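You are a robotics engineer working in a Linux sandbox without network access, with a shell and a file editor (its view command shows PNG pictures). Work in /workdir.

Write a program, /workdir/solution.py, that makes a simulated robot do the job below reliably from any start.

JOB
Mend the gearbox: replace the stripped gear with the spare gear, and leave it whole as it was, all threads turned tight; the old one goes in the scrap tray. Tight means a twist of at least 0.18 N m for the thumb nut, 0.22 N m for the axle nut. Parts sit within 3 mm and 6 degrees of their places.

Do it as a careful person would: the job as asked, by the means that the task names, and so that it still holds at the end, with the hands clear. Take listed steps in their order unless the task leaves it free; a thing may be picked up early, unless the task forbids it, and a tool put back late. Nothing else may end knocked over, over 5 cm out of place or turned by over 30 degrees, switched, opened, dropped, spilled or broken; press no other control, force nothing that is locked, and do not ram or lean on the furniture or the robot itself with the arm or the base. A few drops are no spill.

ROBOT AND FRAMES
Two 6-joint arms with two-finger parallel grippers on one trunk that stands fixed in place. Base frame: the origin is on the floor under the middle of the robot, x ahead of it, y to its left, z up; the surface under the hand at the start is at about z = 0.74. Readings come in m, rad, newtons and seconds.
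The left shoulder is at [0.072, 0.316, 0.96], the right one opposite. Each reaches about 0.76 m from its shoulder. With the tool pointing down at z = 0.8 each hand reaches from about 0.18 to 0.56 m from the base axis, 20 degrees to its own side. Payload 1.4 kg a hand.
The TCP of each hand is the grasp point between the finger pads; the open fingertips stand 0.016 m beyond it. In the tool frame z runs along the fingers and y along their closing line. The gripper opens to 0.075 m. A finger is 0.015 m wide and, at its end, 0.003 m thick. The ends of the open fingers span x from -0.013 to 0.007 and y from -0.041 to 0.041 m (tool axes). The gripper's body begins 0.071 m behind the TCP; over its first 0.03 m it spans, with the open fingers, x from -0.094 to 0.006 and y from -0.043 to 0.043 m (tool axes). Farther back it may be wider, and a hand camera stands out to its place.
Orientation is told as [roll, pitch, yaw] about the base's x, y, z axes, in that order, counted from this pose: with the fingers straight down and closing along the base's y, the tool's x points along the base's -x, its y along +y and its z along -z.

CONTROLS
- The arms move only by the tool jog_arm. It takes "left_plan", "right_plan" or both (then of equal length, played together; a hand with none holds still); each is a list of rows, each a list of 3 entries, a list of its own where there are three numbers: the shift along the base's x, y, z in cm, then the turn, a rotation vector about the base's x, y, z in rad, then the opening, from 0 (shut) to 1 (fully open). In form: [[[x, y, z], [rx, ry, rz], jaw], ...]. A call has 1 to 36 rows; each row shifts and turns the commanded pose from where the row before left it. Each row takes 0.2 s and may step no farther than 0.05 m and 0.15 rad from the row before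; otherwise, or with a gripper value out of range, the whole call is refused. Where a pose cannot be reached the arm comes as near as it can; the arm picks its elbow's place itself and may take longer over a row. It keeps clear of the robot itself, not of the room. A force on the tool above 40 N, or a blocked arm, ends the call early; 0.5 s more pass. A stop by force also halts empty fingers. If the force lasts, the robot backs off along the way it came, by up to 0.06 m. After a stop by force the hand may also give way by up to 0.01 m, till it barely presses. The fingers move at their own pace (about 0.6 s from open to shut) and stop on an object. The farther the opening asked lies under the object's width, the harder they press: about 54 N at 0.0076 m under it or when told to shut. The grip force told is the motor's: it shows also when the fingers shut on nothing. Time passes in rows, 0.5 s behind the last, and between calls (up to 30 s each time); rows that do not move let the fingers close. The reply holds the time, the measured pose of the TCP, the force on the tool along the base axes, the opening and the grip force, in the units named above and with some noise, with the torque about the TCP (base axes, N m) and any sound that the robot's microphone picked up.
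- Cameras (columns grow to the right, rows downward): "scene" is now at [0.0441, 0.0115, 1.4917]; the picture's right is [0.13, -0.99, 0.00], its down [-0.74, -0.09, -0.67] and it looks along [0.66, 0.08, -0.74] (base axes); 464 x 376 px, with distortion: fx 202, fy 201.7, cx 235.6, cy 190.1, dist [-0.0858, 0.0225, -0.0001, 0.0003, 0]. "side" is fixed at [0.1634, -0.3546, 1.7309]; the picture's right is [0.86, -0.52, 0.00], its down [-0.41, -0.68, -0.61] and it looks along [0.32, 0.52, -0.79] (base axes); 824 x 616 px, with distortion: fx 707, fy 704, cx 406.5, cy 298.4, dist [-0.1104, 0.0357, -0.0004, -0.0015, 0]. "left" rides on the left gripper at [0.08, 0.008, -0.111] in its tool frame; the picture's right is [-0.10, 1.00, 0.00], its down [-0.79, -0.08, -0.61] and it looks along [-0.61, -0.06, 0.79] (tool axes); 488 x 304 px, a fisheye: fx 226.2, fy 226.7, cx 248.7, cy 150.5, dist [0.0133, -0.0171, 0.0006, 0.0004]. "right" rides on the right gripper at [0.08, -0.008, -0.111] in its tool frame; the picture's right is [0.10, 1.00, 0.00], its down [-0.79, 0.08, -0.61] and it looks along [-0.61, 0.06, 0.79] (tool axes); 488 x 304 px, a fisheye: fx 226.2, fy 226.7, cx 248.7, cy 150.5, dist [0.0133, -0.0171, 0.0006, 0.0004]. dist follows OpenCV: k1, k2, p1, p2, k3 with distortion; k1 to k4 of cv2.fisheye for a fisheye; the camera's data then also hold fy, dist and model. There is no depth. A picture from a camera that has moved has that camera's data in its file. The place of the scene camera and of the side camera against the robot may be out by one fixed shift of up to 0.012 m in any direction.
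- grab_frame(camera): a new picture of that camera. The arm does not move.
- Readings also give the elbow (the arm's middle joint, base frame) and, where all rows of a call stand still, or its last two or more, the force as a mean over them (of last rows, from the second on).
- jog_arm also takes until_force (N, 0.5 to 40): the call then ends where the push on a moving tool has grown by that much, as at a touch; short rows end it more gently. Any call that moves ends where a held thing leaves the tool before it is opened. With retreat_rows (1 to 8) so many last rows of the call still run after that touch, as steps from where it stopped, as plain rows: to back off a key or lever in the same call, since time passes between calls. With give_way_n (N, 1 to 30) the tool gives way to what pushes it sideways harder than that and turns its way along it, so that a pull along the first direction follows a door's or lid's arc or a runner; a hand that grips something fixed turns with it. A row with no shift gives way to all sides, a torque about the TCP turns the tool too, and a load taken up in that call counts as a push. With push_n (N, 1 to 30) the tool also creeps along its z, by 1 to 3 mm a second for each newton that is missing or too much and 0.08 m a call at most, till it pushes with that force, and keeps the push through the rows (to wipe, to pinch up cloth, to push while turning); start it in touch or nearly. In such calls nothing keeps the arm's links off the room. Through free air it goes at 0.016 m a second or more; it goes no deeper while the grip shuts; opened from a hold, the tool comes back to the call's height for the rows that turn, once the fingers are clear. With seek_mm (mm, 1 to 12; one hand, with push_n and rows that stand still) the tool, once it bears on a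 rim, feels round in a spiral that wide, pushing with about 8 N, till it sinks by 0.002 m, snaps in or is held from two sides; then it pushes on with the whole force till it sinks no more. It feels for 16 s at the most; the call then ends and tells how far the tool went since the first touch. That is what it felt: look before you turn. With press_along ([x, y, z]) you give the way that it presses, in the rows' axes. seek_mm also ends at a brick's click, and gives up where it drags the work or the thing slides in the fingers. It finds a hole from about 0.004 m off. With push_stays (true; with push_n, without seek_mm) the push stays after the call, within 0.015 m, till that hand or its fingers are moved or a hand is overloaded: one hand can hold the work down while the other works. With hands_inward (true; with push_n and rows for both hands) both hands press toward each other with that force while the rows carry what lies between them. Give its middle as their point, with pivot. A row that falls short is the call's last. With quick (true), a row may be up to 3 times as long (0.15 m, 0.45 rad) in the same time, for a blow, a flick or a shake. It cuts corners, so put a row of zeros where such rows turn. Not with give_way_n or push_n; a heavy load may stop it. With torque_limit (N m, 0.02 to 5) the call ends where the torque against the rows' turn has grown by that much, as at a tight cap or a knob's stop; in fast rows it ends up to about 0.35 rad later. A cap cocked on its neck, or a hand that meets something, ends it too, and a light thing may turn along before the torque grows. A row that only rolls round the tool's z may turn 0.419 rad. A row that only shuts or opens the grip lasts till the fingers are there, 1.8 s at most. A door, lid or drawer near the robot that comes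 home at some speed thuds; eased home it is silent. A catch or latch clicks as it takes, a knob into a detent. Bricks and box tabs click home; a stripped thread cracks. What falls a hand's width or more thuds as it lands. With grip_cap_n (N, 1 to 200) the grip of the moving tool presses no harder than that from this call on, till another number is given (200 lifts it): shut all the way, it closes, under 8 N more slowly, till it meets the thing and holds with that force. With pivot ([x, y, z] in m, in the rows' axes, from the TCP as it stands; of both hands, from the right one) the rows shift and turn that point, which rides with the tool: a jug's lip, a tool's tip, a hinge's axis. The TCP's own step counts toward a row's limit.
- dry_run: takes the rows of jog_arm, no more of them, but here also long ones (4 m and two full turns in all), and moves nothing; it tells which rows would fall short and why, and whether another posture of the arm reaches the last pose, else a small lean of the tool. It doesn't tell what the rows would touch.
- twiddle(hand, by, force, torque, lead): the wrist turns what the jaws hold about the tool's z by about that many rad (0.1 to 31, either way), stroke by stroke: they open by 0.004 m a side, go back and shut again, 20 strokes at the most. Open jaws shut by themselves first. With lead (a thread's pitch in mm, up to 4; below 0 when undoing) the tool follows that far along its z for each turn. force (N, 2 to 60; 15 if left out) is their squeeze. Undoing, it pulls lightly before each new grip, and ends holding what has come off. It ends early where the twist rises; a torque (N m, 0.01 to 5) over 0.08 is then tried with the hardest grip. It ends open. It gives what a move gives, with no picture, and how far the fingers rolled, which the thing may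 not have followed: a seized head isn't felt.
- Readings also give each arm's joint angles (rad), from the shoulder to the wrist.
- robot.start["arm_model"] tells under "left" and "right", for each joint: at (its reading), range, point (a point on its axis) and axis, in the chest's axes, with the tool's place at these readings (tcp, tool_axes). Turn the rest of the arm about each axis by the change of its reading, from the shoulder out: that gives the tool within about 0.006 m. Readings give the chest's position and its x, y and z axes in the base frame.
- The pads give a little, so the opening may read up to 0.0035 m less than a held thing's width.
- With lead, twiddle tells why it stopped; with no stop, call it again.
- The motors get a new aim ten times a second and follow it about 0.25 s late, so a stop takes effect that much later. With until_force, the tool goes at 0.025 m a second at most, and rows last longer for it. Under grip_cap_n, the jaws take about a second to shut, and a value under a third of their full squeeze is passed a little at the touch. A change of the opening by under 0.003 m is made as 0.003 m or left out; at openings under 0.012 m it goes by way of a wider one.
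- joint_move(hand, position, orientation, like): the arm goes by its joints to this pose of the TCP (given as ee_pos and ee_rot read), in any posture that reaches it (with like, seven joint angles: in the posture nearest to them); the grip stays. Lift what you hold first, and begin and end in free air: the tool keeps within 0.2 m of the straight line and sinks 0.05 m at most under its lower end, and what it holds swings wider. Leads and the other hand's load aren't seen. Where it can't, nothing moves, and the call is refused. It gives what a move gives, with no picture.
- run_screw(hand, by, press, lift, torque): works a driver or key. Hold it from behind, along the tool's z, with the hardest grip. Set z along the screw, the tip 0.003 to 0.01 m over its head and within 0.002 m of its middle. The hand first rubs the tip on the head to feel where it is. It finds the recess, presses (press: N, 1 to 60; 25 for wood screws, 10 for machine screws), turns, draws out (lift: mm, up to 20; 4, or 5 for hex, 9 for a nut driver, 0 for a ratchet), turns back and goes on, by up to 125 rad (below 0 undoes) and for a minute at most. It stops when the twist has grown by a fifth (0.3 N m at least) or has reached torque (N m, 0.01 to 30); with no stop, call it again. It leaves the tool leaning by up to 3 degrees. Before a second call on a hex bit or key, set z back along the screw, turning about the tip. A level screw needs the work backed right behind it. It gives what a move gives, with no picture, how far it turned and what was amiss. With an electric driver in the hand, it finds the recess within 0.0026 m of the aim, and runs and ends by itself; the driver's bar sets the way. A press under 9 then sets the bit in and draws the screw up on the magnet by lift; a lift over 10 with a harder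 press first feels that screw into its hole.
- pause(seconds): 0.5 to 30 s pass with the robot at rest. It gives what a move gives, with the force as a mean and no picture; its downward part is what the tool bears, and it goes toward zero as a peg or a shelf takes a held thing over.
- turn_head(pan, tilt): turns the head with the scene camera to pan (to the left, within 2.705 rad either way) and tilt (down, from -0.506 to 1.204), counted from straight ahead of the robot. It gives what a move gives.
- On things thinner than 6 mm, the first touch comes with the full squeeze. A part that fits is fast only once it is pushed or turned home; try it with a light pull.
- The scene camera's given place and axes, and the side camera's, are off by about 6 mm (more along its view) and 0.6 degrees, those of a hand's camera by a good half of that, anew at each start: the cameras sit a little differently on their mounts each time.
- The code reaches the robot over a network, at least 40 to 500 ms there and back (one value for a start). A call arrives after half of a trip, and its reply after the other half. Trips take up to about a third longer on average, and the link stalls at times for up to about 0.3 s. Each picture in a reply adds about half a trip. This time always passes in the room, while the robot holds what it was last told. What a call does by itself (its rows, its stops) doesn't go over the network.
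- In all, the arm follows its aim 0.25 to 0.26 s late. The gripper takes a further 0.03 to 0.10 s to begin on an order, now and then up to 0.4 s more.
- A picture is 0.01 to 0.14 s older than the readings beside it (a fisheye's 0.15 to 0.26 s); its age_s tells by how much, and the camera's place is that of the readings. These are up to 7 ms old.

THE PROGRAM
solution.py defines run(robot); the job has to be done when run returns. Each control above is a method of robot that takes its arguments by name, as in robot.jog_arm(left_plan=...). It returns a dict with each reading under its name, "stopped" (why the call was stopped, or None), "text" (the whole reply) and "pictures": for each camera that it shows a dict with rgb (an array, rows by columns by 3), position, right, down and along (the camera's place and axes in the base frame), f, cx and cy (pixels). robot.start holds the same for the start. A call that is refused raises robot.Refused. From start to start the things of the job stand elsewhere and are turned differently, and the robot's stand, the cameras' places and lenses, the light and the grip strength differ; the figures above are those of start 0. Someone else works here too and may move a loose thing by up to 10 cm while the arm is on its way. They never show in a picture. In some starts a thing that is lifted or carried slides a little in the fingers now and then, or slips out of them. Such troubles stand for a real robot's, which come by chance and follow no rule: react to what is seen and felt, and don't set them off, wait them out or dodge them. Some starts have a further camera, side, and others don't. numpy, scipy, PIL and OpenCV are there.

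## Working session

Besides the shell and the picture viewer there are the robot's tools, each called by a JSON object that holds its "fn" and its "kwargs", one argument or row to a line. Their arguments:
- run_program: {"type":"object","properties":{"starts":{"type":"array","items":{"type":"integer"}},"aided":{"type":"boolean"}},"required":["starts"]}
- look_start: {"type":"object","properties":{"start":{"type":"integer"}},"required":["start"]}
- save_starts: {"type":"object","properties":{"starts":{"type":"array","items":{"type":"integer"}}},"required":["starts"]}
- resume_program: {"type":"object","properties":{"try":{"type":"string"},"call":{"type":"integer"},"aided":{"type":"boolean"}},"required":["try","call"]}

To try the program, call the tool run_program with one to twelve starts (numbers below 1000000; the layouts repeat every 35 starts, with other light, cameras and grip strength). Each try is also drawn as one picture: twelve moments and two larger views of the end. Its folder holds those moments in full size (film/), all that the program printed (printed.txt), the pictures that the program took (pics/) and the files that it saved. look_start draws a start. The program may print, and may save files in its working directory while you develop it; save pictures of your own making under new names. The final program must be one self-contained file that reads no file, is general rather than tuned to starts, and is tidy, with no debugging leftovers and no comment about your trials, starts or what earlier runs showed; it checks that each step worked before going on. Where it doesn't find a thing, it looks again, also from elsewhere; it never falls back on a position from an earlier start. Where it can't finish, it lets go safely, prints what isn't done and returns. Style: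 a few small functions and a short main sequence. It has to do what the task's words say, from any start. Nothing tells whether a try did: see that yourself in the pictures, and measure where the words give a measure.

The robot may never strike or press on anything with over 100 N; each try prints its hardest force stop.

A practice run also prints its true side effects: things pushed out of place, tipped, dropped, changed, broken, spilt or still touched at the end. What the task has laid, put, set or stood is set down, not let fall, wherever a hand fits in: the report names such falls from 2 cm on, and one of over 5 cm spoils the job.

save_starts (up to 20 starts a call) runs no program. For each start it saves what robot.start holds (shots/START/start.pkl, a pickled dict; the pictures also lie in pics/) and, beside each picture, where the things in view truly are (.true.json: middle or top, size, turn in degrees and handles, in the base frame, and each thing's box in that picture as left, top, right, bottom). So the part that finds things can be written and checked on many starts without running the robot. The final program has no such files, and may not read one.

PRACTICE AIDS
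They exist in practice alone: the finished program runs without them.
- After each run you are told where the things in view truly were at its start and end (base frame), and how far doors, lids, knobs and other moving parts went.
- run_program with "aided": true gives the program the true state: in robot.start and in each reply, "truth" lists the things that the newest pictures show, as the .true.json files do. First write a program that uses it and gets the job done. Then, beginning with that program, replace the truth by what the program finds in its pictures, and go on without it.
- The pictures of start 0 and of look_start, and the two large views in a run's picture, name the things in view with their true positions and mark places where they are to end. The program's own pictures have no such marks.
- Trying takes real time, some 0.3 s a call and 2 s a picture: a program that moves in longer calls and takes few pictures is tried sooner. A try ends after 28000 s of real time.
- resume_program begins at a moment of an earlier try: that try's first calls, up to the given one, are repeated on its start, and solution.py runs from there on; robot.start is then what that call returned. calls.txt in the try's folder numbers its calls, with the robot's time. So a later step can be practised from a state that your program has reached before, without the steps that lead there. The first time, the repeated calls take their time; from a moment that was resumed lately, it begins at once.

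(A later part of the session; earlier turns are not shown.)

```bash
cd /workdir; cat src/job.py
```

```text
from bench import *


# ---------------------------------------------------------------- finding the things

class Lost(Failed):
    """A loose part is not to be found, or can't be gripped where it lies."""


def on_table(T):
    return upright([*T[:2, 3], TABLE_Z], yaw_of(T))


def wake(bench, arm):
    """Raise the open hand and learn how its camera sits."""
    arm.resync()
    bench.move(arm, raised(arm.tool, 0.97 - arm.tool[2, 3]))
    for y, yaw in ((0.2, -0.9), (0.12, -1.4), (0.3, -0.3)):
        bench.move(arm, hand_pose([0.28, y * arm.sign, 0.97], yaw * arm.sign))
        if arm.calibrate() > SEEN:
            return
    raise Failed(f'the {arm.side} camera does not show the fingers')


def gearbox_poses(bench, view):
    """Where the gearbox may stand: under something like its axle nut, turned so that its bridge lies on red."""
    nut, bridge = bench.parts['axle nut'], bench.parts['bridge']
    level = np.array([0, 0, nut.seat[2, 3]])
    end = apply(bridge.seat, np.array([[x, y, 0.01] for x in (-0.015, 0.015) for y in np.linspace(-0.09, -0.03, 7)]))
    for _, T in likely_poses(view, nut, np.array([0.5, view.T[1, 3], TABLE_Z]) + level, 0.25, [], ANY):
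        poses = [upright(T[:3, 3] - level, yaw) for yaw in np.radians(np.arange(0, 360, 3))]
        red = [view.likeness[view.pixels(view.project(apply(G, end)))][:, RED].mean() for G in poses]
        yield poses[np.argmax(ndimage.gaussian_filter1d(red, 2, mode='wrap'))]


def find_gearbox(bench):
    arm, whole = bench.left, [part for part in bench.parts.values() if part.name not in ('spare gear', 'tray')]
    for y in (0.26, 0.1, 0.34):
        bench.travel(arm, hand_pose([0.41, y, 0.99], 0, 0.35))
        view = arm.view()
        for T in list(gearbox_poses(bench, view)):
            bench.mounted, arm.error = whole, np.zeros(6)
            for part in whole:
                part.T = T @ part.seat
            bench.fit(view, arm, None, ADRIFT, WIDE)
            if (bench.gearbox_found() or 0) > SEEN:
                return
        bench.mounted, arm.error = [], np.zeros(6)
        for part in whole:
            part.T = None
    raise Failed('the gearbox was not found')


def square_up(bench):
    """Look at the gearbox from several places, and set its pose so that the hand's way between them agrees."""
    arm, seen, read = bench.left, [], []
    for offset in ([-0.04, -0.05, 0.2], [-0.04, 0.05, 0.2], [-0.04, -0.05, 0.2], [-0.04, -0.16, 0.2]):
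        bench.travel(arm, hand_pose(bench.frame.T[:3, 3] + offset, 0, 0.15))
        view = arm.view()
        bench.fit(view, arm, None, ADRIFT, WIDE)
        for part in (bench.parts['wheel'], bench.parts['axle nut']):
            examine(view, part, [part.T], bench.standing(part), ON_SEAT)
        bench.fit(view, arm)
        if (bench.gearbox_found() or 0) > SEEN:
            seen.append(apply(inv(bench.frame.T), arm.tool[:3, 3])[:2] @ [1, 1j])
            read.append(arm.reading[:2, 3] @ [1, 1j])
        if len(seen) > 1:
            yaw = np.angle(np.vdot(np.array(seen) - np.mean(seen), np.array(read) - np.mean(read)))
            origin = np.mean(read) - np.mean(seen) * np.exp(1j * yaw)
            change = upright([origin.real, origin.imag, TABLE_Z], yaw) @ inv(bench.frame.T)
            arm.correct(change @ arm.tool)
            for part in bench.mounted:
                part.T = change @ part.T
    if len(seen) < 3:
        raise Failed('the gearbox could not be measured')


def views_of_table(bench):
    """Pictures of the table from the head and, from more and more places, from the left hand."""
    yield bench.overview()
    if not bench.held:
        bench.left.opening = OPEN
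        for x, y, yaw in ((-0.02, 0, 0), (0.03, -0.08, 1.5), (-0.12, -0.15, -0.5), (-0.18, -0.1, 0), (-0.15, 0.05, 0.8),
                          (0.03, 0.08, -1.5), (-0.17, 0.08, -1.6)):
            bench.travel(bench.left, hand_pose(bench.frame.T[:3, 3] + [x, y, 0.22], yaw, 0.15))
            yield bench.look(bench.left)
            yield bench.overview()
    for pan in (0.4, -0.4, 0.0):
        bench.robot.turn_head(pan=pan, tilt=1.0)
        yield bench.overview()


def upright_poses(bench, part):
    """Poses in which a loose thing may stand on the table: the last one known, then what ever more pictures suggest."""
    if part.T is not None and not part.upset:
        yield part.T
    part.T = None
    for view in views_of_table(bench):
        for score, T in likely_poses(view, part, np.array([0.5, 0.18, TABLE_Z]), 0.52, bench.standing()):
            if score > 0.35:
                part.upset = False
                yield T
                part.T = None


def vantages(bench, part, p):
    """Arms and poses from which a part at p can be seen closely."""
    heights = height_map(bench.standing(), 0.012)
    for arm, lean, off in product(bench.arms, (0.15, -0.3, 0.6, 0.85), (0.7, -0.7, 1.5, -1.5, 0)):
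        tool = hand_pose(p, arm.chain.bearing(p) + off, lean) @ pose([0, 0, -0.045 - part.height / 2])
        tool = raised(tool, lift_needed(heights, tool, OPEN) + 0.012)
        if bench.has_room(arm, tool, OPEN, heights, BARELY):
            yield arm, tool


def inspect(bench, part, p):
    """Look closely at a place from two sides; whether the part lies there, and if so note how."""
    part.T, views = None, []
    for arm, tool in list(islice(vantages(bench, part, p), 2)):
        arm.opening = OPEN
        bench.travel(arm, tool)
        views.append(bench.look(arm))
    T = find_lie(views, part, p, bench.standing())
    if T is not None and part.reversible and T[2, 2] < 0:
        T = T @ pose([0, 0, part.height], rotation([0, np.pi, 0]))
    part.upset = T is None or T[2, 2] < 0.97 or T[2, 3] > TABLE_Z + 0.006
    part.T = T if part.upset else on_table(T)
    return T is not None


def stray_poses(bench, part):
    """Poses of a part that may lie in any way: where it was last known, then where most pictures have its colour."""
    if part.T is not None and inspect(bench, part, apply(part.T, part.middle)):
        yield part.T
    part.T = None
    votes = [(p, 1 if view.fisheye else 0.2) for view in views_of_table(bench)
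             for p in stray_places(view, part, bench.standing()) if 0.17 < p[0] < 0.72]
    for _ in range(8):
        if votes:
            best = max(votes, key=lambda vote: sum(weight for p, weight in votes if norm(p - vote[0]) < 0.03))[0]
            votes = [vote for vote in votes if norm(vote[0] - best) > 0.04]
            if inspect(bench, part, best):
                yield part.T


def sight(bench, arm, part, reach=NEAR):
    """Whether a picture from where the hand is shows the loose thing, where it was thought to be or near there.

    If its edges show well nowhere, faint ones will do where its colour bears them out."""
    view, guess, others = bench.look(arm), part.T, bench.standing(part)
    error, slack = arm.error, TRACKED if arm is bench.left else ADRIFT
    near_by = [] if part.upset else likely_poses(view, part, guess[:3, 3], 0.12, others)
    guesses = [guess] + [T if part.is_long else upright(T[:3, 3], yaw_of(guess)) for _, T in near_by]
    for allowance, part.T in product((0, 0.14), guesses):
        arm.error = error
        bench.fit(view, arm, part, slack, reach)
        find_turn(view, part, others)
        arm.error = error
        bench.fit(view, arm, part, slack, reach)
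        if part.shown > 15 and part.found > SEEN - allowance * (part.upset or colour_gain(view, part, others) > 0.75):
            return True
    arm.error, part.T = error, guess
    return False


# ---------------------------------------------------------------- taking from the table

Grasp = namedtuple('Grasp', 'arm tool width opening as_wished')
LEANS = np.radians([-34, 47])  # as far as the hand can lean near the table


def grasp_yaw(bench, arm, lean, part, T, heights, margins):
    """The handiest yaw, if any, for gripping a part that stands at T in the way it has to be held on its seat."""
    bearing, period = arm.chain.bearing(T[:3, 3]), part.period or 0.25
    first = wrapped(yaw_of(T) + bench.hand_yaw(part) - yaw_of(bench.seat(part)) - bearing, period)
    for off in sorted(first + period * np.arange(-8, 9), key=abs):
        tool = grasp_pose(part, T[:3, 3], bearing + off, lean)
        if abs(off) < 2 and bench.has_room(arm, tool, part.opening, heights, margins):
            return bearing + off


def ways_round(bench, part):
    """Cost, arm, tool pose and width of the grips on a part that lies in any way; the cheap ones can set it upright."""
    axis = part.T[:3, 1 if part.is_long else 2]
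    yaws, leans = np.arctan2(axis[1], axis[0]) + np.arange(24) * np.pi / 12, np.r_[np.linspace(*LEANS, 10), 0.9]
    waists, stations = enumerate(part.waists), (0, -0.025, 0.025, -0.055, 0.055) if part.is_long else (0,)
    for (rank, (z, width, angle)), y, arm, yaw, lean in product(waists, stations, bench.arms, yaws, leans):
        tool = hand_pose(apply(part.T, np.array([0, y, z])), yaw, lean) @ pose(-PAD)
        off = abs(wrapped(yaw - arm.chain.bearing(tool[:3, 3])))
        askew = np.arcsin(min(1, abs(tool[:3, 1] @ axis)))
        if off < 2 and abs(askew - angle) < 0.55:
            upright_at = lean_of(inv(part.T) @ tool)
            tilt_left = abs(upright_at - np.clip(upright_at, *LEANS)) + 2 * askew
            awkward = 0.2 * abs(lean) + 0.1 * abs(upright_at) + 0.05 * off + 0.2 * rank + 0.3 * (arm is bench.right)
            for x in (0, -0.004, 0.004):
                unsure = 6 * abs(y) + 1000 * abs(x) + 40 * max(0, abs(askew - angle) - 0.3)
                yield tilt_left + awkward + unsure, arm, tool @ pose([x, 0, 0]), width


def makeshift(bench, part):
    """The best grasp that a part allows as it lies, or None."""
    costs = {ROOMY: 0, EASY: 0.3, BARELY: 0.5, CRAMPED: 3}
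    heights = {margins: np.maximum(height_map(bench.standing(part), margins.gap),
                                   height_map([part], min(margins.gap, 0.004))) for margins in costs}
    choices = sorted(product(ways_round(bench, part), costs), key=lambda choice: choice[0][0] + costs[choice[1]])
    for (_, arm, tool, width), margins in choices:
        opening, waist = min(width + (0.01 if margins is CRAMPED else 0.018), OPEN), apply(tool, PAD)
        tool = raised(tool, lift_needed(heights[margins], tool, opening))
        if (apply(tool, hand_points(opening))[:, 2].min() < waist[2] - 0.002
                and bench.has_room(arm, tool, opening, heights[margins], margins)):
            return Grasp(arm, tool, width, opening, False)


def choose_grasp(bench, part, arm, lean):
    """The grasp with this arm and lean if the part can be had so, else a makeshift."""
    heights = height_map(bench.standing(part), EASY.gap)
    yaw = None if part.upset else grasp_yaw(bench, arm, lean, part, part.T, heights, EASY)
    if yaw is None:
        return makeshift(bench, part)
    return Grasp(arm, grasp_pose(part, part.T[:3, 3], yaw, lean), part.width, part.opening, True)


def hover_over(bench, part, arm, lean):
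    """Stand a hand over a loose part and see it there; the grasp for it, or None."""
    for _ in range(3):
        grasp, guess = choose_grasp(bench, part, arm, lean), part.T
        if grasp is None:
            return None
        grasp.arm.opening, top = grasp.opening, apply(guess, part.hull)[:, 2].max()
        bench.travel(grasp.arm, raised(grasp.tool, max(0.035, top + 0.028 - grasp.tool[2, 3])))
        if not sight(bench, grasp.arm, part):
            return None
        shift, turn = np.split(difference(part.T, guess), 2)
        if norm(shift) < 0.006 and (part.upset or norm(turn) < 0.15):
            follow = pose(shift) if part.upset else part.T @ inv(guess)
            return grasp._replace(tool=follow @ grasp.tool)


def locate(bench, part, arm, lean):
    """Find a loose part and stand a hand over it; return how that hand is to take it."""
    bench.loosen(part)
    seen = None
    for search in (stray_poses, upright_poses) if part.upset else (upright_poses, stray_poses):
        for part.T in search(bench, part) if seen is None else ():
            grasp = hover_over(bench, part, arm, lean)
            if grasp:
                return grasp
            seen = part.T if search is stray_poses and seen is None else seen
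    part.T, part.upset = seen, True
    raise Lost(f'the {part.name} is nowhere to be had')


def come_to(bench, arm, goal):
    bench.move(arm, goal, speed=0.006)
    bench.trim(arm, goal, 0.0015)
    if arm.tool[2, 3] > goal[2, 3] + 0.006:
        bench.barred.append(goal)
        bench.move(arm, raised(arm.tool, 0.02), speed=0.01)
        raise Failed('something is in the way of the fingers')


def take(bench, arm, part, width):
    opening = arm.opening
    arm.grip(0, grip_cap_n=200)
    if abs(arm.width - width) > 0.006:
        bench.barred.append(arm.tool)
        arm.grip(opening)
        raise Failed(f'the fingers missed the {part.name}')
    bench.hold(arm, part)


def fetch(bench, part, arm, lean):
    """Take a loose part with this arm and lean, first setting it upright or elsewhere if it can't be had so."""
    for _ in range(6):
        grasp = locate(bench, part, arm, lean)
        part.upset = True
        come_to(bench, grasp.arm, grasp.tool)
        take(bench, grasp.arm, part, grasp.width)
        bench.move(grasp.arm, raised(grasp.arm.tool, 0.025), speed=0.01)
        if grasp.as_wished:
            return
        bench.check_hold(grasp.arm)
        park(bench, arm, lean)
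    raise Failed(f'the {part.name} could not be gripped as needed')


# ---------------------------------------------------------------- setting down

def stance(part, in_hand):
    """The pose in which a hand at yaw 0 leaves its part at the table's origin, as upright as the hand can lean."""
    T = hand_pose(np.zeros(3), 0, np.clip(lean_of(inv(in_hand)), *LEANS)) @ in_hand
    T[:3, 3] -= [*apply(T, part.middle)[:2], apply(T, part.points)[:, 2].min() - TABLE_Z]
    return raised(T, max(0, lift_needed(height_map([], 0), T @ inv(in_hand), part.opening) - 0.003))


def is_upright(T):
    return T[2, 2] > 0.985


def spots_near(near, handing_over):
    """Places on the table, the nearest first; the strip that both arms reach is kept for a hand-over."""
    end, start = (0.09, 0.04) if handing_over else (0.62, 0.16)
    spots = [np.array([x, y, 0]) for x in np.arange(0.28, 0.55, 0.02) for y in np.arange(-0.16, end, 0.02)]
    outlying = lambda p: max(0, start - p[1]) + max(0, abs(p[0] - 0.4) - 0.08)
    return sorted(spots, key=lambda p: norm((p - near)[:2]) + 2 * outlying(p))


def free_spot(bench, part, in_hand, arm, near, next_arm, next_lean):
    """A pose on the table in which a part can be left by this arm, and taken again with the next arm and lean."""
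    stood, spots = stance(part, in_hand), spots_near(near, bench.right in (arm, next_arm))
    others = bench.standing(part) + bench.taken
    future = others + list(bench.reserved.values())
    for things, gap, margins in ((future, 0.028, ROOMY), (future, 0.014, ROOMY), (others, 0.014, EASY)):
< truncated lines 314-469 >
... 0.008 else (0, bias)
        seat = pose(rotation([0, 0, hand_yaw]) @ [0.0009 * x, 0.0009 * y, 0]) @ seat_for_held(bench, hand_yaw, turn)
        bench.move(arm, aim(level), speed=0.005)
        bench.check_hold(arm, taught)
        bench.trim(arm, aim(height()), 0.0006)
        if norm(miss()) > 0.012:
            raise Failed(f'the {part.name} does not come over its pin as it is held')
        target = height()
        while part.run + 0.001 < height() < target + 0.004:
            target = max(height() - 0.014, part.run - 0.004)
            bench.move(arm, aim(target), speed=0.004)
        bias = np.clip(bias - 0.5 * miss(), -0.0025, 0.0025)
        yield height()
        level = level if part.pitch else height() + 0.004
        bench.move(arm, aim(level + 0.004), speed=0.005)
    raise Failed(f'the {part.name} does not go on')


def slide_on(bench, part):
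    """Put the held part down on its seat."""
    next(height for height in pecks(bench, bench.hand_yaw(part)) if height < 0.004)
    part.T = bench.left.tool @ bench.in_hand
    bench.let_go(bench.left)


# ---------------------------------------------------------------- nuts

TIGHT = 0.44  # N m as read, with the wrist's friction


def arc(T, centre, angle):
    """The poses, row by row, in which a hand at T turns about an upright axis."""
    return [twist(np.r_[0, 0, 0, 0, 0, a], centre) @ T for a in np.linspace(0, angle, int(abs(angle) / 0.115) + 2)[1:]]


def stroke(bench, part, angle, press=0.0, **options):
    """Shut on a nut and turn it, with the command lower by press; whether the turn ran to its end."""
    arm = bench.left
    arm.opening = 0
    arm.queue([arm.aim] * 2)
    ran_free = arm.follow(arm.joints(arc(raised(arm.tool, -press), part.T[:3, 3], angle)), grip_cap_n=200, **options)
    bench.check_grip(arm)
    if arm.width < part.width - 0.008:
        raise Failed(f'the {part.name} is not on its stud')
    return ran_free


def comes_away(arm):
    """Pull lightly on the gripped nut; whether it is off its thread."""
    start = arm.tool
    for pull in (0.016, 0.024, 0.032):
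        arm.go(raised(start, pull), speed=0.012)
        if arm.tool[2, 3] > start[2, 3] + 0.009:
            return True
        if arm.force[2] < -6:
            return False
    arm.go(start, speed=0.012)
    return False


def swing_back(bench, part, yaw, bias):
    """Open and go round the nut to this yaw, aiming off by bias; return how to aim off next time."""
    arm, centre = bench.left, part.T[:3, 3]
    goal, bearing = grasp_pose(part, centre, yaw, part.lean), arm.chain.bearing(centre)
    angle = wrapped(yaw - bearing) - wrapped(yaw_of(arm.tool) - bearing)
    arm.resync()
    arm.opening = part.opening
    arm.queue([arm.aim] * 2)
    poses = arc(grasp_pose(part, centre, yaw - angle, part.lean), centre, angle)
    if not arm.follow(arm.joints([pose(bias * (i + 1) / len(poses)) @ T for i, T in enumerate(poses)])):
        raise Failed(f'the hand was stopped at the {part.name}: {arm.stopped}')
    bench.look(arm)
    miss = (goal - arm.tool)[:3, 3]
    bench.trim(arm, goal, 0.002, 0.003)
    return np.clip(bias + 0.7 * miss, -0.008, 0.008)


def unscrew(bench, part):
    """Undo a nut stroke by stroke, with a light pull after the last ones, and end holding it."""
    arm, bias, (first, last) = bench.left, np.zeros(3), part.span
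    approach(bench, part, first)
    bench.loosen(part)
    top, step = bench.seat(part)[2, 3] + part.run, part.pitch * (last - first) / (2 * np.pi)
    for _ in range(int(1.6 * part.run / step)):
        in_hand = inv(arm.tool) @ part.T
        part.T = raised(part.T, min(step, top - part.T[2, 3]))
        if stroke(bench, part, last - first) and part.T[2, 3] > top - 0.001 and comes_away(arm):
            part.T = arm.tool @ in_hand
            return bench.hold(arm, part)
        bias = swing_back(bench, part, first, bias)
    raise Failed(f'the {part.name} does not come off its thread')


def start_thread(bench, part):
    """Set the held nut on its stud and turn it till it stands a light pull; return how far it still has to go."""
    last, first = part.span
    angle = min(first - last, 2.4)
    for _ in pecks(bench, first):
        part.T = raised(bench.seat(part), part.run)
        stroke(bench, part, -angle, 0.002, torque_limit=0.5)
        if not comes_away(bench.left):
            bench.release()
            return part.run - part.pitch * angle / (2 * np.pi)


def tighten(arm, part, room):
    """Grip a nut and turn it on in small steps, through room at most; whether its twist grew to TIGHT."""
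    arm.grip(0, grip_cap_n=200)
    start, torques = arm.reading, [0.0]
    for angle in np.arange(0.07, min(room, 0.9), 0.05):
        arm.play([twist(np.r_[0, 0, 0, 0, 0, -angle], part.T[:3, 3]) @ start] * 2)
        torques.append(arm.torque[2])
        if min(torques[-2:]) > TIGHT:
            return True
        if arm.stopped or angle > 0.2 and max(torques) < 0.2:
            break
    return False


def screw_on(bench, part):
    """Start the held nut on its thread, run it down and turn it tight."""
    arm, (last, first) = bench.left, part.span
    to_go, limit, span = start_thread(bench, part), 0.25, first - last
    bias = swing_back(bench, part, first, np.zeros(3))
    while to_go > -part.run / 2:
        start = arm.tool
        ran_free = stroke(bench, part, -span, 0.002, torque_limit=limit if to_go < 0.002 else 0.5)
        turned = span / 2 - wrapped(yaw_of(arm.tool) - yaw_of(start) + span / 2)
        to_go -= part.pitch * max(turned, 0.3) / (2 * np.pi)
        part.T = raised(bench.seat(part), max(to_go, 0))
        bias = swing_back(bench, part, first, bias)
        if not ran_free:
            if tighten(arm, part, span):
                return bench.let_go(arm)
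            limit = min(limit + 0.05, 0.45)
            swing_back(bench, part, first, np.zeros(3))
    raise Failed(f'the {part.name} does not get tight')


def retighten(bench, part):
    """Turn a nut that is already down tight once more."""
    arm, (last, first) = bench.left, part.span
    approach(bench, part, first)
    for _ in range(4):
        if tighten(arm, part, first - last):
            return bench.let_go(arm)
        swing_back(bench, part, first, np.zeros(3))
    raise Failed(f'the {part.name} does not stay tight')


# ---------------------------------------------------------------- the steps of the job

ORDER = ['spare gear', 'output gear', 'bridge', 'far thumb nut', 'near thumb nut', 'wheel', 'spacer', 'axle nut']
TRAY_FLOOR = 0.004


def survey(bench):
    """Wake both arms, find the gearbox, the spare gear and the tray, and plan the holds and the parking."""
    parts = bench.parts
    for arm in (bench.right, bench.left):
        wake(bench, arm)
    find_gearbox(bench)
    square_up(bench)
    parts['output gear'].T = upright(parts['output gear'].T[:3, 3], yaw_of(parts['wheel'].T))
    bench.travel(bench.left, hand_pose([0.26, bench.frame.T[1, 3] + 0.1, 0.97], 0))
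    for name in ('tray', 'spare gear'):
        parts[name].T = next(upright_poses(bench, parts[name]), None)
    for name in ORDER + ['stripped gear']:
        plan_hold(bench, parts[name])
    for name in ('wheel', 'bridge', 'output gear'):
        reserve_spot(bench, parts[name])


def take_off(bench, part):
    """Take a part off the gearbox and end holding it."""
    if part.pitch:
        unscrew(bench, part)
    else:
        approach(bench, part, bench.hand_yaw(part))
        bench.taught[part] = bench.left.error
        take(bench, bench.left, part, part.width)
    lift_off(bench)


def get(bench, part):
    """Have a part in the left hand, from wherever it is."""
    if is_on_pin(bench, part):
        take_off(bench, part)
    else:
        fetch(bench, part, bench.left, part.lean)


def put_aside(bench, part):
    """Park a part; one that is off the gearbox but can't be had is left for later."""
    try:
        get(bench, part)
        park(bench, bench.left, part.lean)
    except Lost as trouble:
        print(f'For now, {trouble}.')


def way_into_tray(bench, part, tray):
    """Arm, yaw and lean with which a part can be stood in the tray, and where: short of its middle if that is far."""
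    heights = height_map(bench.standing(part, tray), EASY.gap)
    aims = [(ROOMY, 0), (ROOMY, 0.01), (EASY, 0.012), (BARELY, 0.015)]
    holds = [(arm, lean) for leans in ((0, 30, 42), (52,)) for arm in bench.arms for lean in np.radians(leans)]
    as_held = [(bench.holder, lean_of(inv(bench.in_hand)))] if bench.held else []
    for (margins, short), (arm, lean) in [*product(aims[:-1], as_held), *product(aims, holds)]:
        offset = rotation([0, 0, arm.chain.bearing(tray.T[:3, 3])]) @ [-short, 0, TRAY_FLOOR]
        yaw = grasp_yaw(bench, arm, lean, part, pose(offset) @ tray.T, heights, margins)
        if yaw is not None:
            return arm, yaw, lean, offset
    raise Failed('the scrap tray is out of reach')


def put_in_tray(bench, part):
    """Stand a part in the tray, with a new grip if need be; False if the tray is not where it was thought."""
    tray = bench.parts['tray']
    for _ in range(5):
        guess, (arm, yaw, lean, offset) = tray.T, way_into_tray(bench, part, tray)
        if bench.holder is not arm or abs(lean_of(inv(bench.in_hand)) - lean) > 0.2:
            if bench.held:
                park(bench, arm, lean)
            fetch(bench, part, arm, lean)
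            continue
        in_tray = lambda: upright(tray.T[:3, 3] + offset, yaw - yaw_of(inv(bench.in_hand)))
        bench.travel(arm, raised(in_tray(), 0.045) @ inv(bench.in_hand))
        bench.check_hold(arm)
        if not sight(bench, arm, tray, WIDE):
            return False
        if norm((tray.T - guess)[:2, 3]) < 0.012 and set_down(bench, in_tray()):
            return True
    return False


def is_in_tray(bench, part):
    """Whether the head's camera, with the hands out of its way, shows the part in the tray."""
    withdraw(bench)
    view, tray = bench.overview(), bench.parts['tray']
    if tray.T is None:
        return False
    seen = likely_poses(view, tray, tray.T[:3, 3], 0.06, bench.standing(part, tray))
    tray.T = seen[0][1] if seen and seen[0][0] > 0.35 else tray.T
    return any(norm(p[:2] - tray.T[:2, 3]) < 0.055 for p in stray_places(view, part, bench.standing(part)))


def scrap(bench, part):
    """Get the stripped gear into the tray, from wherever it is."""
    tray = bench.parts['tray']
    if is_on_pin(bench, part):
        take_off(bench, part)
    elif is_in_tray(bench, part):
        return
    for tray.T in upright_poses(bench, tray):
        if put_in_tray(bench, part):
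            break
    if not is_in_tray(bench, part):
        raise Failed(f'the {part.name} is not in the tray')


def note_turn(bench, part):
    overlook(bench)
    if not examine(bench.look(bench.left), part, [part.T], bench.standing(part), ON_SEAT):
        raise Failed(f'the teeth of the {part.name} do not show')


def put_on(bench, part):
    """Fetch a part, put it on its seat, a nut turned tight, and see that it sits there."""
    get(bench, part)
    (screw_on if part.pitch else slide_on)(bench, part)
    if not is_seated(bench, part):
        overlook(bench)
        if not is_seated(bench, part):
            raise Failed(f'the {part.name} is not on its seat')
    part.T = upright(bench.seat(part)[:3, 3], yaw_of(bench.seat(part) if part.is_long else part.T))
    bench.mounted.append(part)


def free_hands(bench):
    """Park what is held, to be looked at closely when it is next needed, and open a hand that is shut."""
    for arm in bench.arms:
        arm.resync()
        if arm is bench.holder:
            part = bench.held
            if norm((apply(arm.tool, arm.point) - bench.seat(part)[:3, 3])[:2]) < 0.01:
                lift_off(bench)
            park(bench, arm, part.lean)
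            part.upset = True
        if arm.opening == 0:
            arm.grip(np.clip(arm.width + 0.015, 0.04, OPEN))


def withdraw(bench):
    """Take both hands away from the work, empty."""
    free_hands(bench)
    for arm in sorted(bench.arms, key=lambda arm: -arm.tool[2, 3]):
        bench.rest(arm)


def give_up_hold(bench):
    """Lower the held part till it bears on something, and let it go there."""
    arm = bench.holder
    arm.go(raised(arm.tool, TABLE_Z - apply(arm.tool, arm.point)[2]), speed=0.005, until_force=10)
    bench.let_go(arm)


def insist(bench, step, *parts):
    """Do a step, beginning it anew a few times if something goes wrong; whether it got done."""
    for attempt in range(6):
        try:
            if attempt:
                free_hands(bench)
            step(bench, *parts)
            return True
        except (Failed, bench.robot.Refused) as trouble:
            print(f'Trouble: {trouble}.')
    return False


# ---------------------------------------------------------------- the job

def take_apart(bench, parts):
    """Take these parts off, the last first, and gather any that got away; whether they are all off."""
    for part in reversed(parts):
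        if part not in bench.parked and not insist(bench, put_aside, part):
            return False
        for stray in (bench.parts[name] for name in ORDER[1:]):
            if stray not in bench.mounted + bench.parked + [part]:
                insist(bench, put_aside, stray)
    return True


def build_up(bench, parts):
    return all(part in bench.mounted or insist(bench, put_on, part) for part in parts)


def clamp_bridge(bench):
    """Go over the thumb nuts again in turn, so that both end tight."""
    far, near = bench.parts['far thumb nut'], bench.parts['near thumb nut']
    if not all([insist(bench, retighten, nut) for nut in (far, near, far)]):
        print('Not done: the thumb nuts may not be tight.')


def mend(bench):
    """Replace the gear; whether the old one is in the tray."""
    parts, old = [bench.parts[name] for name in ORDER], bench.parts['stripped gear']
    if not (insist(bench, survey) and take_apart(bench, parts[1:])):
        return False
    scrapped = insist(bench, scrap, old)
    if old not in bench.mounted and insist(bench, note_turn, bench.parts['pinion']) and build_up(bench, parts[:-3]):
        clamp_bridge(bench)
        if not build_up(bench, parts) and bench.parts['wheel'] in bench.mounted and take_apart(bench, parts[-3:]):
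            build_up(bench, parts)
    return scrapped or insist(bench, scrap, old)


def finish(bench, scrapped):
    """Leave the hands empty and clear, and tell what is not done."""
    if not insist(bench, withdraw) and bench.held and insist(bench, give_up_hold):
        insist(bench, withdraw)
    for name in ORDER:
        if bench.parts[name] not in bench.mounted:
            print(f'Not done: the {name} is not in its place.')
    if not scrapped:
        print('Not done: the stripped gear is not in the scrap tray.')


def run(robot):
    bench = Bench(robot)
    finish(bench, mend(bench))
```

```bash
cd /workdir; sed -n 305,475p src/job.py
```

```text
    return sorted(spots, key=lambda p: norm((p - near)[:2]) + 2 * outlying(p))


def free_spot(bench, part, in_hand, arm, near, next_arm, next_lean):
    """A pose on the table in which a part can be left by this arm, and taken again with the next arm and lean."""
    stood, spots = stance(part, in_hand), spots_near(near, bench.right in (arm, next_arm))
    others = bench.standing(part) + bench.taken
    future = others + list(bench.reserved.values())
    for things, gap, margins in ((future, 0.028, ROOMY), (future, 0.014, ROOMY), (others, 0.014, EASY)):
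        wide, close = height_map(things, gap), height_map(things, margins.gap)
        has_room = lambda tool: bench.has_room(arm, tool, part.opening, close, margins)
        for p, off in product(spots, (0, 0.5, -0.5, 1, -1, 1.5, -1.5)):
            T = upright(p, arm.chain.bearing(p) + off) @ stood
            X, tool = apply(T, part.hull), T @ inv(in_hand)
            if (X[:, 0].min() > 0.245 and X[:, 1].max() < bench.frame.T[1, 3] + 0.25
                    and wide[cells(X)].max() < TABLE_Z + 0.001 and has_room(tool)):
                leaning_back = hand_pose(tool[:3, 3] + [0, 0, 0.01], yaw_of(tool), LEANS[int(lean_of(tool) < 0)])
                if (has_room(leaning_back) if not is_upright(T)
                        else grasp_yaw(bench, next_arm, next_lean, part, on_table(T), close, margins) is not None):
                    return T
    raise Failed(f'there is no free spot for the {part.name}')


def reserve_spot(bench, part):
    seat = bench.seat(part)
    in_hand = inv(grasp_pose(part, seat[:3, 3], bench.hand_yaw(part), part.lean)) @ seat
    spot = free_spot(bench, part, in_hand, bench.left, seat[:3, 3] + [0, 0.15, 0], bench.left, part.lean)
    bench.reserved[part] = part.stand_in(spot)


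def set_down(bench, T):
    """From just above, lower the held part to the pose T and leave it there; False if something is in the way."""
    arm, part = bench.holder, bench.held
    for depth in (0.004, 0.009, 0.014):
        goal = raised(T, -depth) @ inv(bench.in_hand)
        bench.move(arm, goal, speed=0.006)
        if arm.tool[2, 3] > goal[2, 3] + 0.002:
            break
    stands = arm.tool @ bench.in_hand
    if stands[2, 3] > T[2, 3] + 0.008:
        bench.move(arm, raised(arm.tool, 0.03), speed=0.01)
        return False
    part.upset = not is_upright(T)
    part.T = stands if part.upset else on_table(stands)
    bench.let_go(arm)
    return True


def park(bench, next_arm, next_lean):
    """Leave the held part on a spot that is seen to be bare, for that arm to take again with that lean."""
    arm, part = bench.holder, bench.held
    near = bench.reserved.pop(part, part).T[:3, 3]
    for attempt in range(4):
        T = free_spot(bench, part, bench.in_hand, arm, near, next_arm, next_lean)
        bench.travel(arm, raised(T, 0.04) @ inv(bench.in_hand))
        view = bench.check_hold(arm)
        if (attempt == 3 or is_bare(view, apply(T, part.hull), bench.standing() + [part])) and set_down(bench, T):
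            bench.parked += [part] * (not part.upset)
            return bench.rest(arm) if arm is not next_arm else None
        bench.taken.append(part.stand_in(T))
    raise Failed(f'something is in the way of the {part.name}')


# ---------------------------------------------------------------- off and on the gearbox

# where to aim, try after try: in steps along and across the hand, and in shares of a part's span of turns
SHIFTS = [(0, 0), (1, 0), (0, 0), (-1, 0), (2, 0), (0, 1), (0, -1), (1, 1), (1, -1), (-2, 0), (3, 0), (-1, 1), (-1, -1)]
SHIFTS += [shift[::-1] for shift in SHIFTS]
TURNS = (0, 0, 0, 0.1, -0.1, 0.25, -0.25, 0, 0.4, -0.4, 0.5)


def plan_hold(bench, part):
    """Choose the hand's lean at a part's seat and, for a nut, the widest span of yaws through which it can turn so.

    At the least of a nut's leans the wrist stands right over it, and the arm's long links keep still."""
    top = bench.seat(part)[:3, 3] + [0, 0, part.run]
    sweep = yaw_of(bench.frame.T) + np.radians(np.arange(part.sweep[0], part.sweep[1] + 1, 5))
    yaws, leans = (sweep, [10, 15, 20, 25]) if part.pitch else (np.array([bench.hand_yaw(part)]), [0, 10, 20])
    for margins, lean in product((EASY, BARELY), np.radians(leans)):
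        spans, count = ndimage.label([bench.left.shortfall(grasp_pose(part, top, yaw, lean), margins) < 0.005
                                      for yaw in yaws])
        span = max((yaws[spans == k + 1] for k in range(count)), key=len, default=[])
        if len(span) > len(yaws) / 2:
            part.lean, part.span = lean, (span[0], span[-1])
            return
    raise Failed(f'the {part.name} is out of reach')


def overlook(bench):
    """Put the open left hand where its camera shows the whole gearbox."""
    bench.left.opening = OPEN
    bench.travel(bench.left, hand_pose(bench.frame.T[:3, 3] + [-0.04, -0.04, 0.2], 0, 0.15))


def height_on_pin(bench, part):
    """How far above its seat a part is on its pin, as the left hand sees it from where it is; None if it isn't on."""
    bench.loosen(part)
    known, seat = part.T, bench.seat(part)
    part.T = seat = seat if known is None or part.is_long else upright(seat[:3, 3], yaw_of(known))
    guesses = [raised(seat, height) for height in np.arange(0, part.clear - part.seat[2, 3], 0.005)]
    if examine(bench.look(bench.left), part, guesses, bench.standing(part), ON_PIN):
        return (part.T - seat)[2, 3]
    part.T = known


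def is_on_pin(bench, part):
    if part in bench.parked or any(np.array_equal(p.seat, part.seat) for p in bench.mounted):
        return part in bench.mounted
    if part.T is not None and norm((part.T - bench.seat(part))[:2, 3]) > 0.1:
        return False
    overlook(bench)
    return height_on_pin(bench, part) is not None


def is_seated(bench, part):
    height = height_on_pin(bench, part)
    return height is not None and height < 0.0025


def approach(bench, part, yaw):
    """Bring the open left hand round a part that is on its pin."""
    arm = bench.left
    arm.opening, goal = part.opening, grasp_pose(part, part.T[:3, 3], yaw, part.lean)
    bench.travel(arm, raised(goal, 0.025))
    bench.look(arm)
    come_to(bench, arm, goal)


def lift_off(bench):
    """Draw the held part up till it is clear of what it sat on."""
    arm, part = bench.left, bench.held
    top = TABLE_Z + part.clear + 0.006
    goal = raised(arm.tool, max(0.002, top - apply(arm.tool, arm.point)[2]))
    for extra in (0, 0.008, 0.016):
        bench.move(arm, raised(goal, extra), speed=0.008)
        if apply(arm.tool, arm.point)[2] > top - 0.004:
            return
    raise Failed(f'the {part.name} does not come off')


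def seat_for_held(bench, hand_yaw, turn):
    """The held part's pose on its seat: in mesh but for turn, and such that the hand comes nearest to this yaw."""
    part, seat = bench.held, bench.seat(bench.held)
    if part.mesh:
        driver, bearing = bench.parts[part.mesh[0]], bench.left.chain.bearing(seat[:3, 3])
        turn += part.mesh[1] * wrapped(yaw_of(driver.T) - yaw_of(bench.seat(driver)), driver.period)
        hand_yaw = bearing + np.clip(wrapped(hand_yaw - bearing), -1.47, 1.47)
    rest = wrapped(hand_yaw - turn - yaw_of(seat @ inv(bench.in_hand)))
    return seat @ upright(yaw=turn + rest - (wrapped(rest, part.period) if part.period and not part.pitch else 0))


def pecks(bench, hand_yaw):
    """Lower the held part down its pin as far as it goes, and yield its height; then lift, look and aim anew.

    The arm tends to stray the same way each time it comes down, so it aims off until the pin guides the part."""
    arm, part, seat, bias = bench.left, bench.held, seat_for_held(bench, hand_yaw, 0), np.zeros(2)
    miss = lambda: (arm.tool @ bench.in_hand - seat)[:2, 3]
    height = lambda: (arm.tool @ bench.in_hand - seat)[2, 3]
    aim = lambda h: pose([*bias, h]) @ seat @ inv(bench.in_hand)
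    level, taught = part.clear - part.seat[2, 3] + 0.004, bench.taught.get(part)
    bench.travel(arm, aim(level + 0.012))
    bench.check_hold(arm, taught)
    turns = cycle(TURNS)
    for x, y in SHIFTS:
        turn, bias = (part.key_span * next(turns), np.zeros(2)) if level < part.key_height + 0.008 else (0, bias)
        seat = pose(rotation([0, 0, hand_yaw]) @ [0.0009 * x, 0.0009 * y, 0]) @ seat_for_held(bench, hand_yaw, turn)
        bench.move(arm, aim(level), speed=0.005)
        bench.check_hold(arm, taught)
        bench.trim(arm, aim(height()), 0.0006)
        if norm(miss()) > 0.012:
            raise Failed(f'the {part.name} does not come over its pin as it is held')
```

```bash
cd /workdir; cat src/bench.py src/parts.py
```

```text
from arm import *


# ---------------------------------------------------------------- the bench: what stands where, and getting about

# how far a pose may be out, in shift and turn
ON_SEAT = np.array([0, 0, 0, 0, 0, 0.1])
ON_TABLE = np.array([0.005, 0.005, 0, 0, 0, 0.1])
PARKED = np.array([0.0007, 0.0007, 0, 0, 0, 0.02])
ON_PIN = np.array([0.0007, 0.0007, 0.003, 0.02, 0.02, 0.03])
IN_HAND = np.array([0.0015, 0.002, 0, 0.03, 0.03, 0.05])
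TAUGHT = np.array([0.0015, 0.0015, 0.001, 0.006, 0.006, 0.006])
TRACKED, ADRIFT = np.repeat([0.003, 0.015], 3), np.repeat([0.01, 0.06], 3)
NEAR, WIDE = (8, 3, 2), (22, 10, 4, 2)
PAD = np.array([0, 0, 0.008])
CELL, MAP_CORNER, MAP_SIZE = 0.002, np.array([0.0, -0.7]), np.array([500, 750])
EMPTY = 0.004


def grasp_pose(part, p, yaw, lean=0.0):
    return hand_pose(p + [0, 0, part.grip_z - PAD[2] + 0.007 * lean ** 2], yaw, lean) @ pose(-PAD)


def cells(X):
    return tuple(np.clip(np.round((X[:, :2] - MAP_CORNER) / CELL).astype(int), 0, MAP_SIZE - 1).T)


def height_map(parts, margin):
    """How high things reach within margin of each cell of the table."""
    heights = np.full(MAP_SIZE, TABLE_Z, np.float32)
    for part in parts:
        X = apply(part.T, part.points).astype(np.float32)
        np.maximum.at(heights, cells(X), X[:, 2])
    return cv2.dilate(heights, cv2.getStructuringElement(cv2.MORPH_ELLIPSE, (2 * round(margin / CELL) + 1,) * 2))


def lift_needed(heights, tool, opening):
    """How much higher a hand has to be to clear everything: its fingertips barely, its body well."""
    points = hand_points(opening)
    X = apply(tool, points)
    return max(0, (heights[cells(X)] + np.clip(0.004 - 0.15 * points[:, 2], 0, 0.014) - X[:, 2]).max())


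class Bench:
    """What is known of the things on the table, and the arms' ways of looking and moving among them.

    The hands steer by the mounted and the parked parts. reserved holds stand-ins for parts that are yet to be parked,
    taken those for spots that proved not to be free, and barred the poses that a hand could not get to."""

    def __init__(self, robot):
        self.robot, self.parts = robot, make_parts()
        self.left, self.right = self.arms = Arm(robot, 'left'), Arm(robot, 'right')
        self.frame, self.mounted, self.parked = self.parts['frame'], [], []
        self.held = self.holder = self.in_hand = None
        self.taught, self.reserved, self.taken, self.barred = {}, {}, [], []

    def standing(self, *without):
        return [part for part in self.parts.values() if part.T is not None and part not in (self.held, *without)]

    def loosen(self, part):
        """Steer by this part no longer."""
        self.mounted, self.parked = ([p for p in parts if p is not part] for parts in (self.mounted, self.parked))

    def seat(self, part):
        return self.frame.T @ part.seat

    def hand_yaw(self, part):
        """The left hand's yaw for gripping the part on its seat."""
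        bearing = self.left.chain.bearing(self.seat(part)[:3, 3])
        return bearing + np.clip(wrapped(yaw_of(self.frame.T) + part.hand_yaw - bearing), -1.85, 1.75)

    def has_room(self, arm, tool, opening, heights, margins):
        """Whether a hand can get to this pose: clear of things, the robot, the leaning leaflet and the left wall."""
        x, y, z = apply(tool, hand_points(opening)).T
        axle, gap, motor = self.frame.T[:3, 3], margins.gap, arm.motor_points(tool)
        far = np.maximum(axle[0] + 0.106 + 0.5 * (z - TABLE_Z), tool[0, 3] + 0.062)
        inside = (x - gap > np.where(z < 0.815, 0.175, 0.105)) & (x + gap < far)
        return (np.all(inside & (y + gap < axle[1] + 0.28)) and lift_needed(heights, tool, opening) < 0.004
                and np.all(motor[:, 2] > heights[cells(motor)] + 0.005)
                and all(norm((T - tool)[:2, 3]) > 0.025 or norm(difference(T, tool)[3:]) > 0.35 for T in self.barred)
                and arm.shortfall(tool, margins) < 0.01 and arm.shortfall(raised(tool, 0.04), BARELY) < 0.03
                and not (x.min() < 0.22 and arm.meets_robot(pose([-0.009 - gap, 0, -0.015]) @ tool)))

    def fit(self, view, arm, part=None, slack=TRACKED, reach=NEAR):
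        """Correct the arm's pose, and that of one loose part, from a picture of that arm's."""
        fitted = self.mounted + self.parked + [part] * bool(part)
        for p in fitted:
            p.slack = ON_TABLE if p is part else PARKED * (p in self.parked)
        if self.held:
            self.held.T = arm.tool @ self.in_hand
        view.T = arm.tool @ arm.mount
        align(view, fitted, self.standing(*fitted), arm.tool[:3, 3], slack, reach, self.held)
        arm.correct(view.T @ inv(arm.mount))

    def gearbox_found(self):
        shown = sum(part.shown for part in self.mounted)
        return sum(part.found * part.shown for part in self.mounted) / shown if shown > 60 else None

    def belief(self, arm):
        return arm.error, {part: part.T for part in self.standing()}

    def believe(self, arm, belief):
        arm.error, poses = belief
        for part, T in poses.items():
            part.T = T

    def look(self, arm, taught=None):
        """Take a picture and fit what is known to it, ever more widely if the gearbox is not where it was thought.

        taught is the arm's error at an earlier visit to this place, where it had a better view."""
        arm.error, usual = (arm.error, TRACKED) if taught is None else (taught, TAUGHT)
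        view, before = arm.view(), self.belief(arm)
        best, to_beat = before, SEEN
        for attempt, (slack, reach) in enumerate(((usual, NEAR), (ADRIFT, WIDE), (ADRIFT, NEAR))):
            if attempt == 2:
                arm.correct(swivelled(view, self.standing()) @ inv(arm.mount))
            self.fit(view, arm, None, slack, reach)
            found = self.gearbox_found() or float(attempt == 0)
            if found > to_beat:
                best, to_beat = self.belief(arm), found + 0.08
            self.believe(arm, best if to_beat > 0.6 or attempt == 2 else before)
            view.T = arm.tool @ arm.mount
            if to_beat > 0.6:
                break
        return view

    def overview(self):
        return View(self.robot.grab_frame(camera='scene')['pictures']['scene'])

    def check_hold(self, arm, taught=None):
        """See how the held part sits in the fingers, in which it may have turned or slid; return the picture."""
        part, view = self.held, self.look(arm, taught)
        others = [p.stand_in(inv(arm.tool) @ p.T) for p in self.standing()]
        guesses = [raised(self.in_hand, 0.0025 * k) for k in (0, 1, 2, 3, 4, 5, 6, -1, -2)]
        view.T = arm.mount
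        examine(view, part, guesses, others, IN_HAND)
        self.in_hand = part.T if part.found > 0.3 else self.in_hand
        view.T, part.T, arm.point = arm.tool @ arm.mount, arm.tool @ self.in_hand, self.in_hand[:3, 3]
        return view

    def check_grip(self, arm):
        if arm is self.holder and arm.width < EMPTY:
            part, T = self.release(), arm.tool @ self.in_hand
            below = height_map(self.standing(part), 0.004)[cells(T[None, :3, 3])][0]
            part.T, part.upset = upright([*T[:2, 3], below], yaw_of(T)), True
            raise Failed(f'the {part.name} left the fingers')

    def move(self, arm, *poses, **options):
        """Go through poses in free air; fail if something is in the way or the held part is gone."""
        stopped = None if arm.go(*poses, **options) else arm.stopped
        if stopped:
            arm.resync()
        self.check_grip(arm)
        if stopped:
            self.barred.append(poses[-1])
            raise Failed(f'the {arm.side} arm was stopped: {stopped}')

    def travel(self, arm, goal):
        """Go to a pose, with the other arm at rest."""
        self.rest(self.right if arm is self.left else self.left)
        self.carry(arm, goal)

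    def carry(self, arm, goal):
        """Go to a pose over all that is in the way, or may have been put there, and no higher than that needs."""
        way, points = arm.way(goal), hand_points(max(arm.width, arm.opening))
        if arm is self.holder:
            points = np.vstack([points, apply(self.in_hand, self.held.hull)])
        unknown = 0 if len(way) < 5 else 0.025 if arm is self.holder else 0.065
        heights = np.maximum(height_map(self.standing(), 0.012), TABLE_Z + unknown)
        start, end = way[[0, -1], 2]
        X = [apply(hand_pose(w[:3], *w[3:]), points) for w in way]
        need = np.maximum(way[:, 2] + 0.02 + [(heights[cells(x)] - x[:, 2]).max() for x in X], min(start, end))
        need[0], need[-1] = max(need[0], start), max(need[-1], end)
        need = ndimage.maximum_filter1d(need, 7)
        way[:, 2] = np.minimum(np.maximum.accumulate(need), np.maximum.accumulate(need[::-1])[::-1])
        across = [hand_pose(w[:3], *w[3:]) for w in way]
        if way[0, 2] > start + 0.004:
            self.move(arm, across[0], speed=0.015)
        self.move(arm, *across)
        if way[-1, 2] > end + 0.004:
            self.move(arm, goal, speed=0.012)
        arm.resync()
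        self.check_grip(arm)

    def rest(self, arm):
        goal = hand_pose([0.3, 0.316 * arm.sign, 0.95], 0)
        if norm((goal - arm.tool)[:3, 3]) > 0.03:
            self.carry(arm, goal)

    def trim(self, arm, goal, tolerance, in_height=0.002):
        """Nudge the working point level with the table till it is over where goal has it."""
        for _ in range(2):
            off = apply(goal, arm.point) - apply(arm.tool, arm.point)
            if abs(off[2]) > in_height or norm(off[:2]) > 0.004:
                self.move(arm, goal, speed=0.006)
            elif norm(off[:2]) > tolerance:
                arm.nudge(off)

    def hold(self, arm, part):
        """Note that the shut fingers have the part, which they have centred."""
        self.loosen(part)
        self.held, self.holder, self.in_hand = part, arm, inv(arm.tool) @ part.T
        self.in_hand[1, 3] -= apply(self.in_hand, np.array([0, 0, part.waists[0][0]]))[1]
        arm.point, arm.load = self.in_hand[:3, 3], part.weight

    def release(self):
        """Note that the hand bears its part no longer, and return that part."""
        part, arm = self.held, self.holder
        self.held, self.holder, arm.point, arm.load = None, None, np.zeros(3), 0.0
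        return part

    def let_go(self, arm):
        """Open the fingers with no strain left in the arm, and draw them up."""
        arm.resync()
        arm.grip(min(arm.width + 0.018, OPEN))
        if self.held:
            self.release()
        self.move(arm, raised(arm.tool, 0.028), speed=0.01)
from vis import *


# ---------------------------------------------------------------- the things of the job (sizes in mm)

class Part:
    """A rigid thing. T is its pose, slack how far that may be out, period the turn after which it looks the same.

    seat is its place in the gearbox (y, z, yaw in degrees); grip is how it is held there: the height of the TCP
    over its foot, its width between the fingers, the opening to come with and the hand's yaw in degrees.
    clear is the height of the pin it goes over; mesh names the part that sets its turn, with the ratio;
    key is the height over its seat at which its turn begins to matter, and the span of turns, in degrees, to try;
    thread is a nut's pitch, its length of thread and the span of yaws, in degrees, that leave the hand room.
    waists are where else it can be held: height, width, and the angle of the closing line to its faces."""

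    def __init__(self, name, solids, period=0, seat=(0, 0, 0), grip=(0, 0, 0, 0), clear=0, mesh=None,
                 key=(0, 0), thread=(0, 0, 0, 0), weight=0.4, reversible=False, waists=()):
        self.name, self.solids, self.period, self.weight = name, solids, np.radians(period), weight
        self.seat = upright([0, seat[0] / 1e3, seat[1] / 1e3], np.radians(seat[2]))
        self.grip_z, self.width, self.opening = np.array(grip[:3]) / 1e3
        self.hand_yaw, self.clear = np.radians(grip[3]), clear / 1e3
        self.key_height, self.key_span = key[0] / 1e3, np.radians(key[1])
        self.mesh, self.pitch, self.run, self.sweep = mesh, thread[0] / 1e3, thread[1] / 1e3, thread[2:]
        self.radius = max(solid.radius + norm(solid.T[:3, 3]) for solid in solids)
        self.height, self.is_long = max(solid.z[1] for solid in solids), period >= 180
        self.points = np.vstack([solid.points for solid in solids])
        self.middle, self.reversible = self.points.mean(0), reversible
        self.hull = self.points[::len(self.points) // 500 + 1]
        self.waists = [(min(self.grip_z - 0.008, self.height - 0.005), self.width, 0), *waists,
                       (self.height / 2, self.height, np.pi / 2)]
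        self.T, self.slack, self.shown, self.found, self.upset = None, np.zeros(6), 0.0, 0.0, False
        self.lean, self.span = 0.0, None

    def stand_in(self, T):
        """A copy of the part, at another pose."""
        twin = copy(self)
        twin.T = T
        return twin


PIN_Y, PINION_Y, STUDS_Y, BRIDGE_Y = -42.9, -83.2, (47.7, -113.0), -32.6


def frame_solids():
    """What never comes off, with the origin on the table under the axle."""
    solids = [Solid(METAL, (36.9, 93.9), 22, 28.9, 't', y=-32.5),
              Solid(BRASS, 10.8, 28.9, 48), Solid(METAL, 5.85, 48, 132.7), Solid(METAL, 3.75, 132.7, 152.4, 'ts'),
              Solid(BRASS, 9, 28.9, 31, 'tb', y=PIN_Y), Solid(METAL, 3.65, 31, 71.1, y=PIN_Y)]
    for foot, leg, screw in ((-131.8, -121, -136.7), (66.3, 56, 71.4)):
        solids += [Solid(BLACK, (34.7, 15), 0, 1.6, 't', y=foot), Solid(BLACK, (34.7, 5), 0, 22, '', y=leg)]
        solids += [Solid(METAL, 3.7, 2, 3, 't', x, screw) for x in (-21.8, 21.8)]
    for y in STUDS_Y:
        solids += [Solid(BRASS, hexagon(6.26), 28.9, 64, y=y, yaw=0.54), Solid(METAL, 2.9, 64, 84, 'ts', y=y)]
    return solids


def gear(name, material):
    return Part(name, [Solid(material, toothed(20, 22.3, 27.3), 0, 11.5, 'tu', bore=4.2),
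                       Solid(material, toothed(10, 9.55, 14.6), 11.5, 28.7, 'th', bore=4.2)],
                36, (PIN_Y, 32, -90), (32, 27, 48, -54), 71, ('pinion', -12 / 20), (12, 18),
                waists=[(0.007, 0.053, 0)])


def thumb_nut(name, y, sweep):
    return Part(name, [Solid(BRASS, 13.2, 4.7, 15, 'tbsh', bore=3.1), Solid(BRASS, 7, 0, 4.7, 'bu', bore=3.1),
                       Solid(ANY, 3.1, 0.3, 14.7, '')],
                0, (y, 74, 0), (20, 25, 41, 0), 84, thread=(1, 6.2, *sweep))


def make_parts():
    holes = [Solid(ANY, r, 10, 10.05, 't', y=y - BRIDGE_Y)
             for r, y in ((13.7, 0), (4.9, PIN_Y), (3.3, STUDS_Y[0]), (3.3, STUDS_Y[1]))]
    spokes = [Solid(YELLOW, (2.8, 44.8), 4, 20.4, 't', yaw=k * np.pi / 3) for k in range(3)]
    rounded = (np.abs(polar(1) / [65, 55]) ** 11).sum(1) ** (-1 / 11)
    parts = [
        Part('frame', frame_solids()),
        Part('pinion', [Solid(BRASS, toothed(12, 12, 16.7), 0, 11.9, 't'), Solid(METAL, 3.6, 11.9, 12.4, 't')],
             30, (PINION_Y, 32, 15)),
        gear('stripped gear', BROWN),
        gear('spare gear', WHITE),
        Part('output gear', [Solid(METAL, toothed(24, 27, 31.8), 0, 10.6, 'tbs', yaw=np.pi / 24),
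                             Solid(BLACK, 12.74, 10.6, 48),
                             Solid(BLACK, hexagon(9.36), 48, 77.1, 'tch', yaw=np.pi / 2, bore=6.5)],
             60, (0, 48, 0), (44, 24.5, 45, 90), 152.4, ('spare gear', -10 / 24), (13, 15), weight=1.3),
        Part('bridge', [Solid(RED, (20.9, 94.2), 0.7, 10)] + holes,
             360, (BRIDGE_Y, 64, 0), (17, 41, 62, -90), 152.4, key=(20, 3), weight=1.6, reversible=True),
        thumb_nut('near thumb nut', STUDS_Y[1], (-100, 100)),
        thumb_nut('far thumb nut', STUDS_Y[0], (40, 115)),
        Part('wheel', [Solid(YELLOW, 48.9, 0, 24.4, 'th', bore=44.8), Solid(BLACK, 59.85, 6, 20.5, bore=48.9),
                       Solid(YELLOW, 18.8, 0, 36.5, 'ts'), Solid(ANY, hexagon(9.92), 36.5, 36.55, 't', yaw=np.pi / 2)]
             + spokes, 60, (0, 96, 0), (41, 37, 56, -90), 152.4, ('output gear', 1), (29, 60), weight=2.0),
        Part('spacer', [Solid(METAL, 14.95, 0, 9, 'tbshu', bore=4.76)],
             0, (0, 133.3, 0), (18, 29, 50, 90), 152.4, reversible=True),
        Part('axle nut', [Solid(BLUE, 18 + 1.7 * np.cos(5 * ANGLES), 5.7, 18.7, 'tb'), Solid(BLUE, 14, 0, 5.7, 'b'),
                          Solid(ANY, 5.8, -0.05, 18.75, 'tb')],
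             72, (0, 142, -18), (19, 36, 58, 0), 152.4, thread=(1.25, 7.7, -115, 115)),
        Part('tray', [Solid(RED, rounded, 0, 28)], 180)]
    return {part.name: part for part in parts}
```

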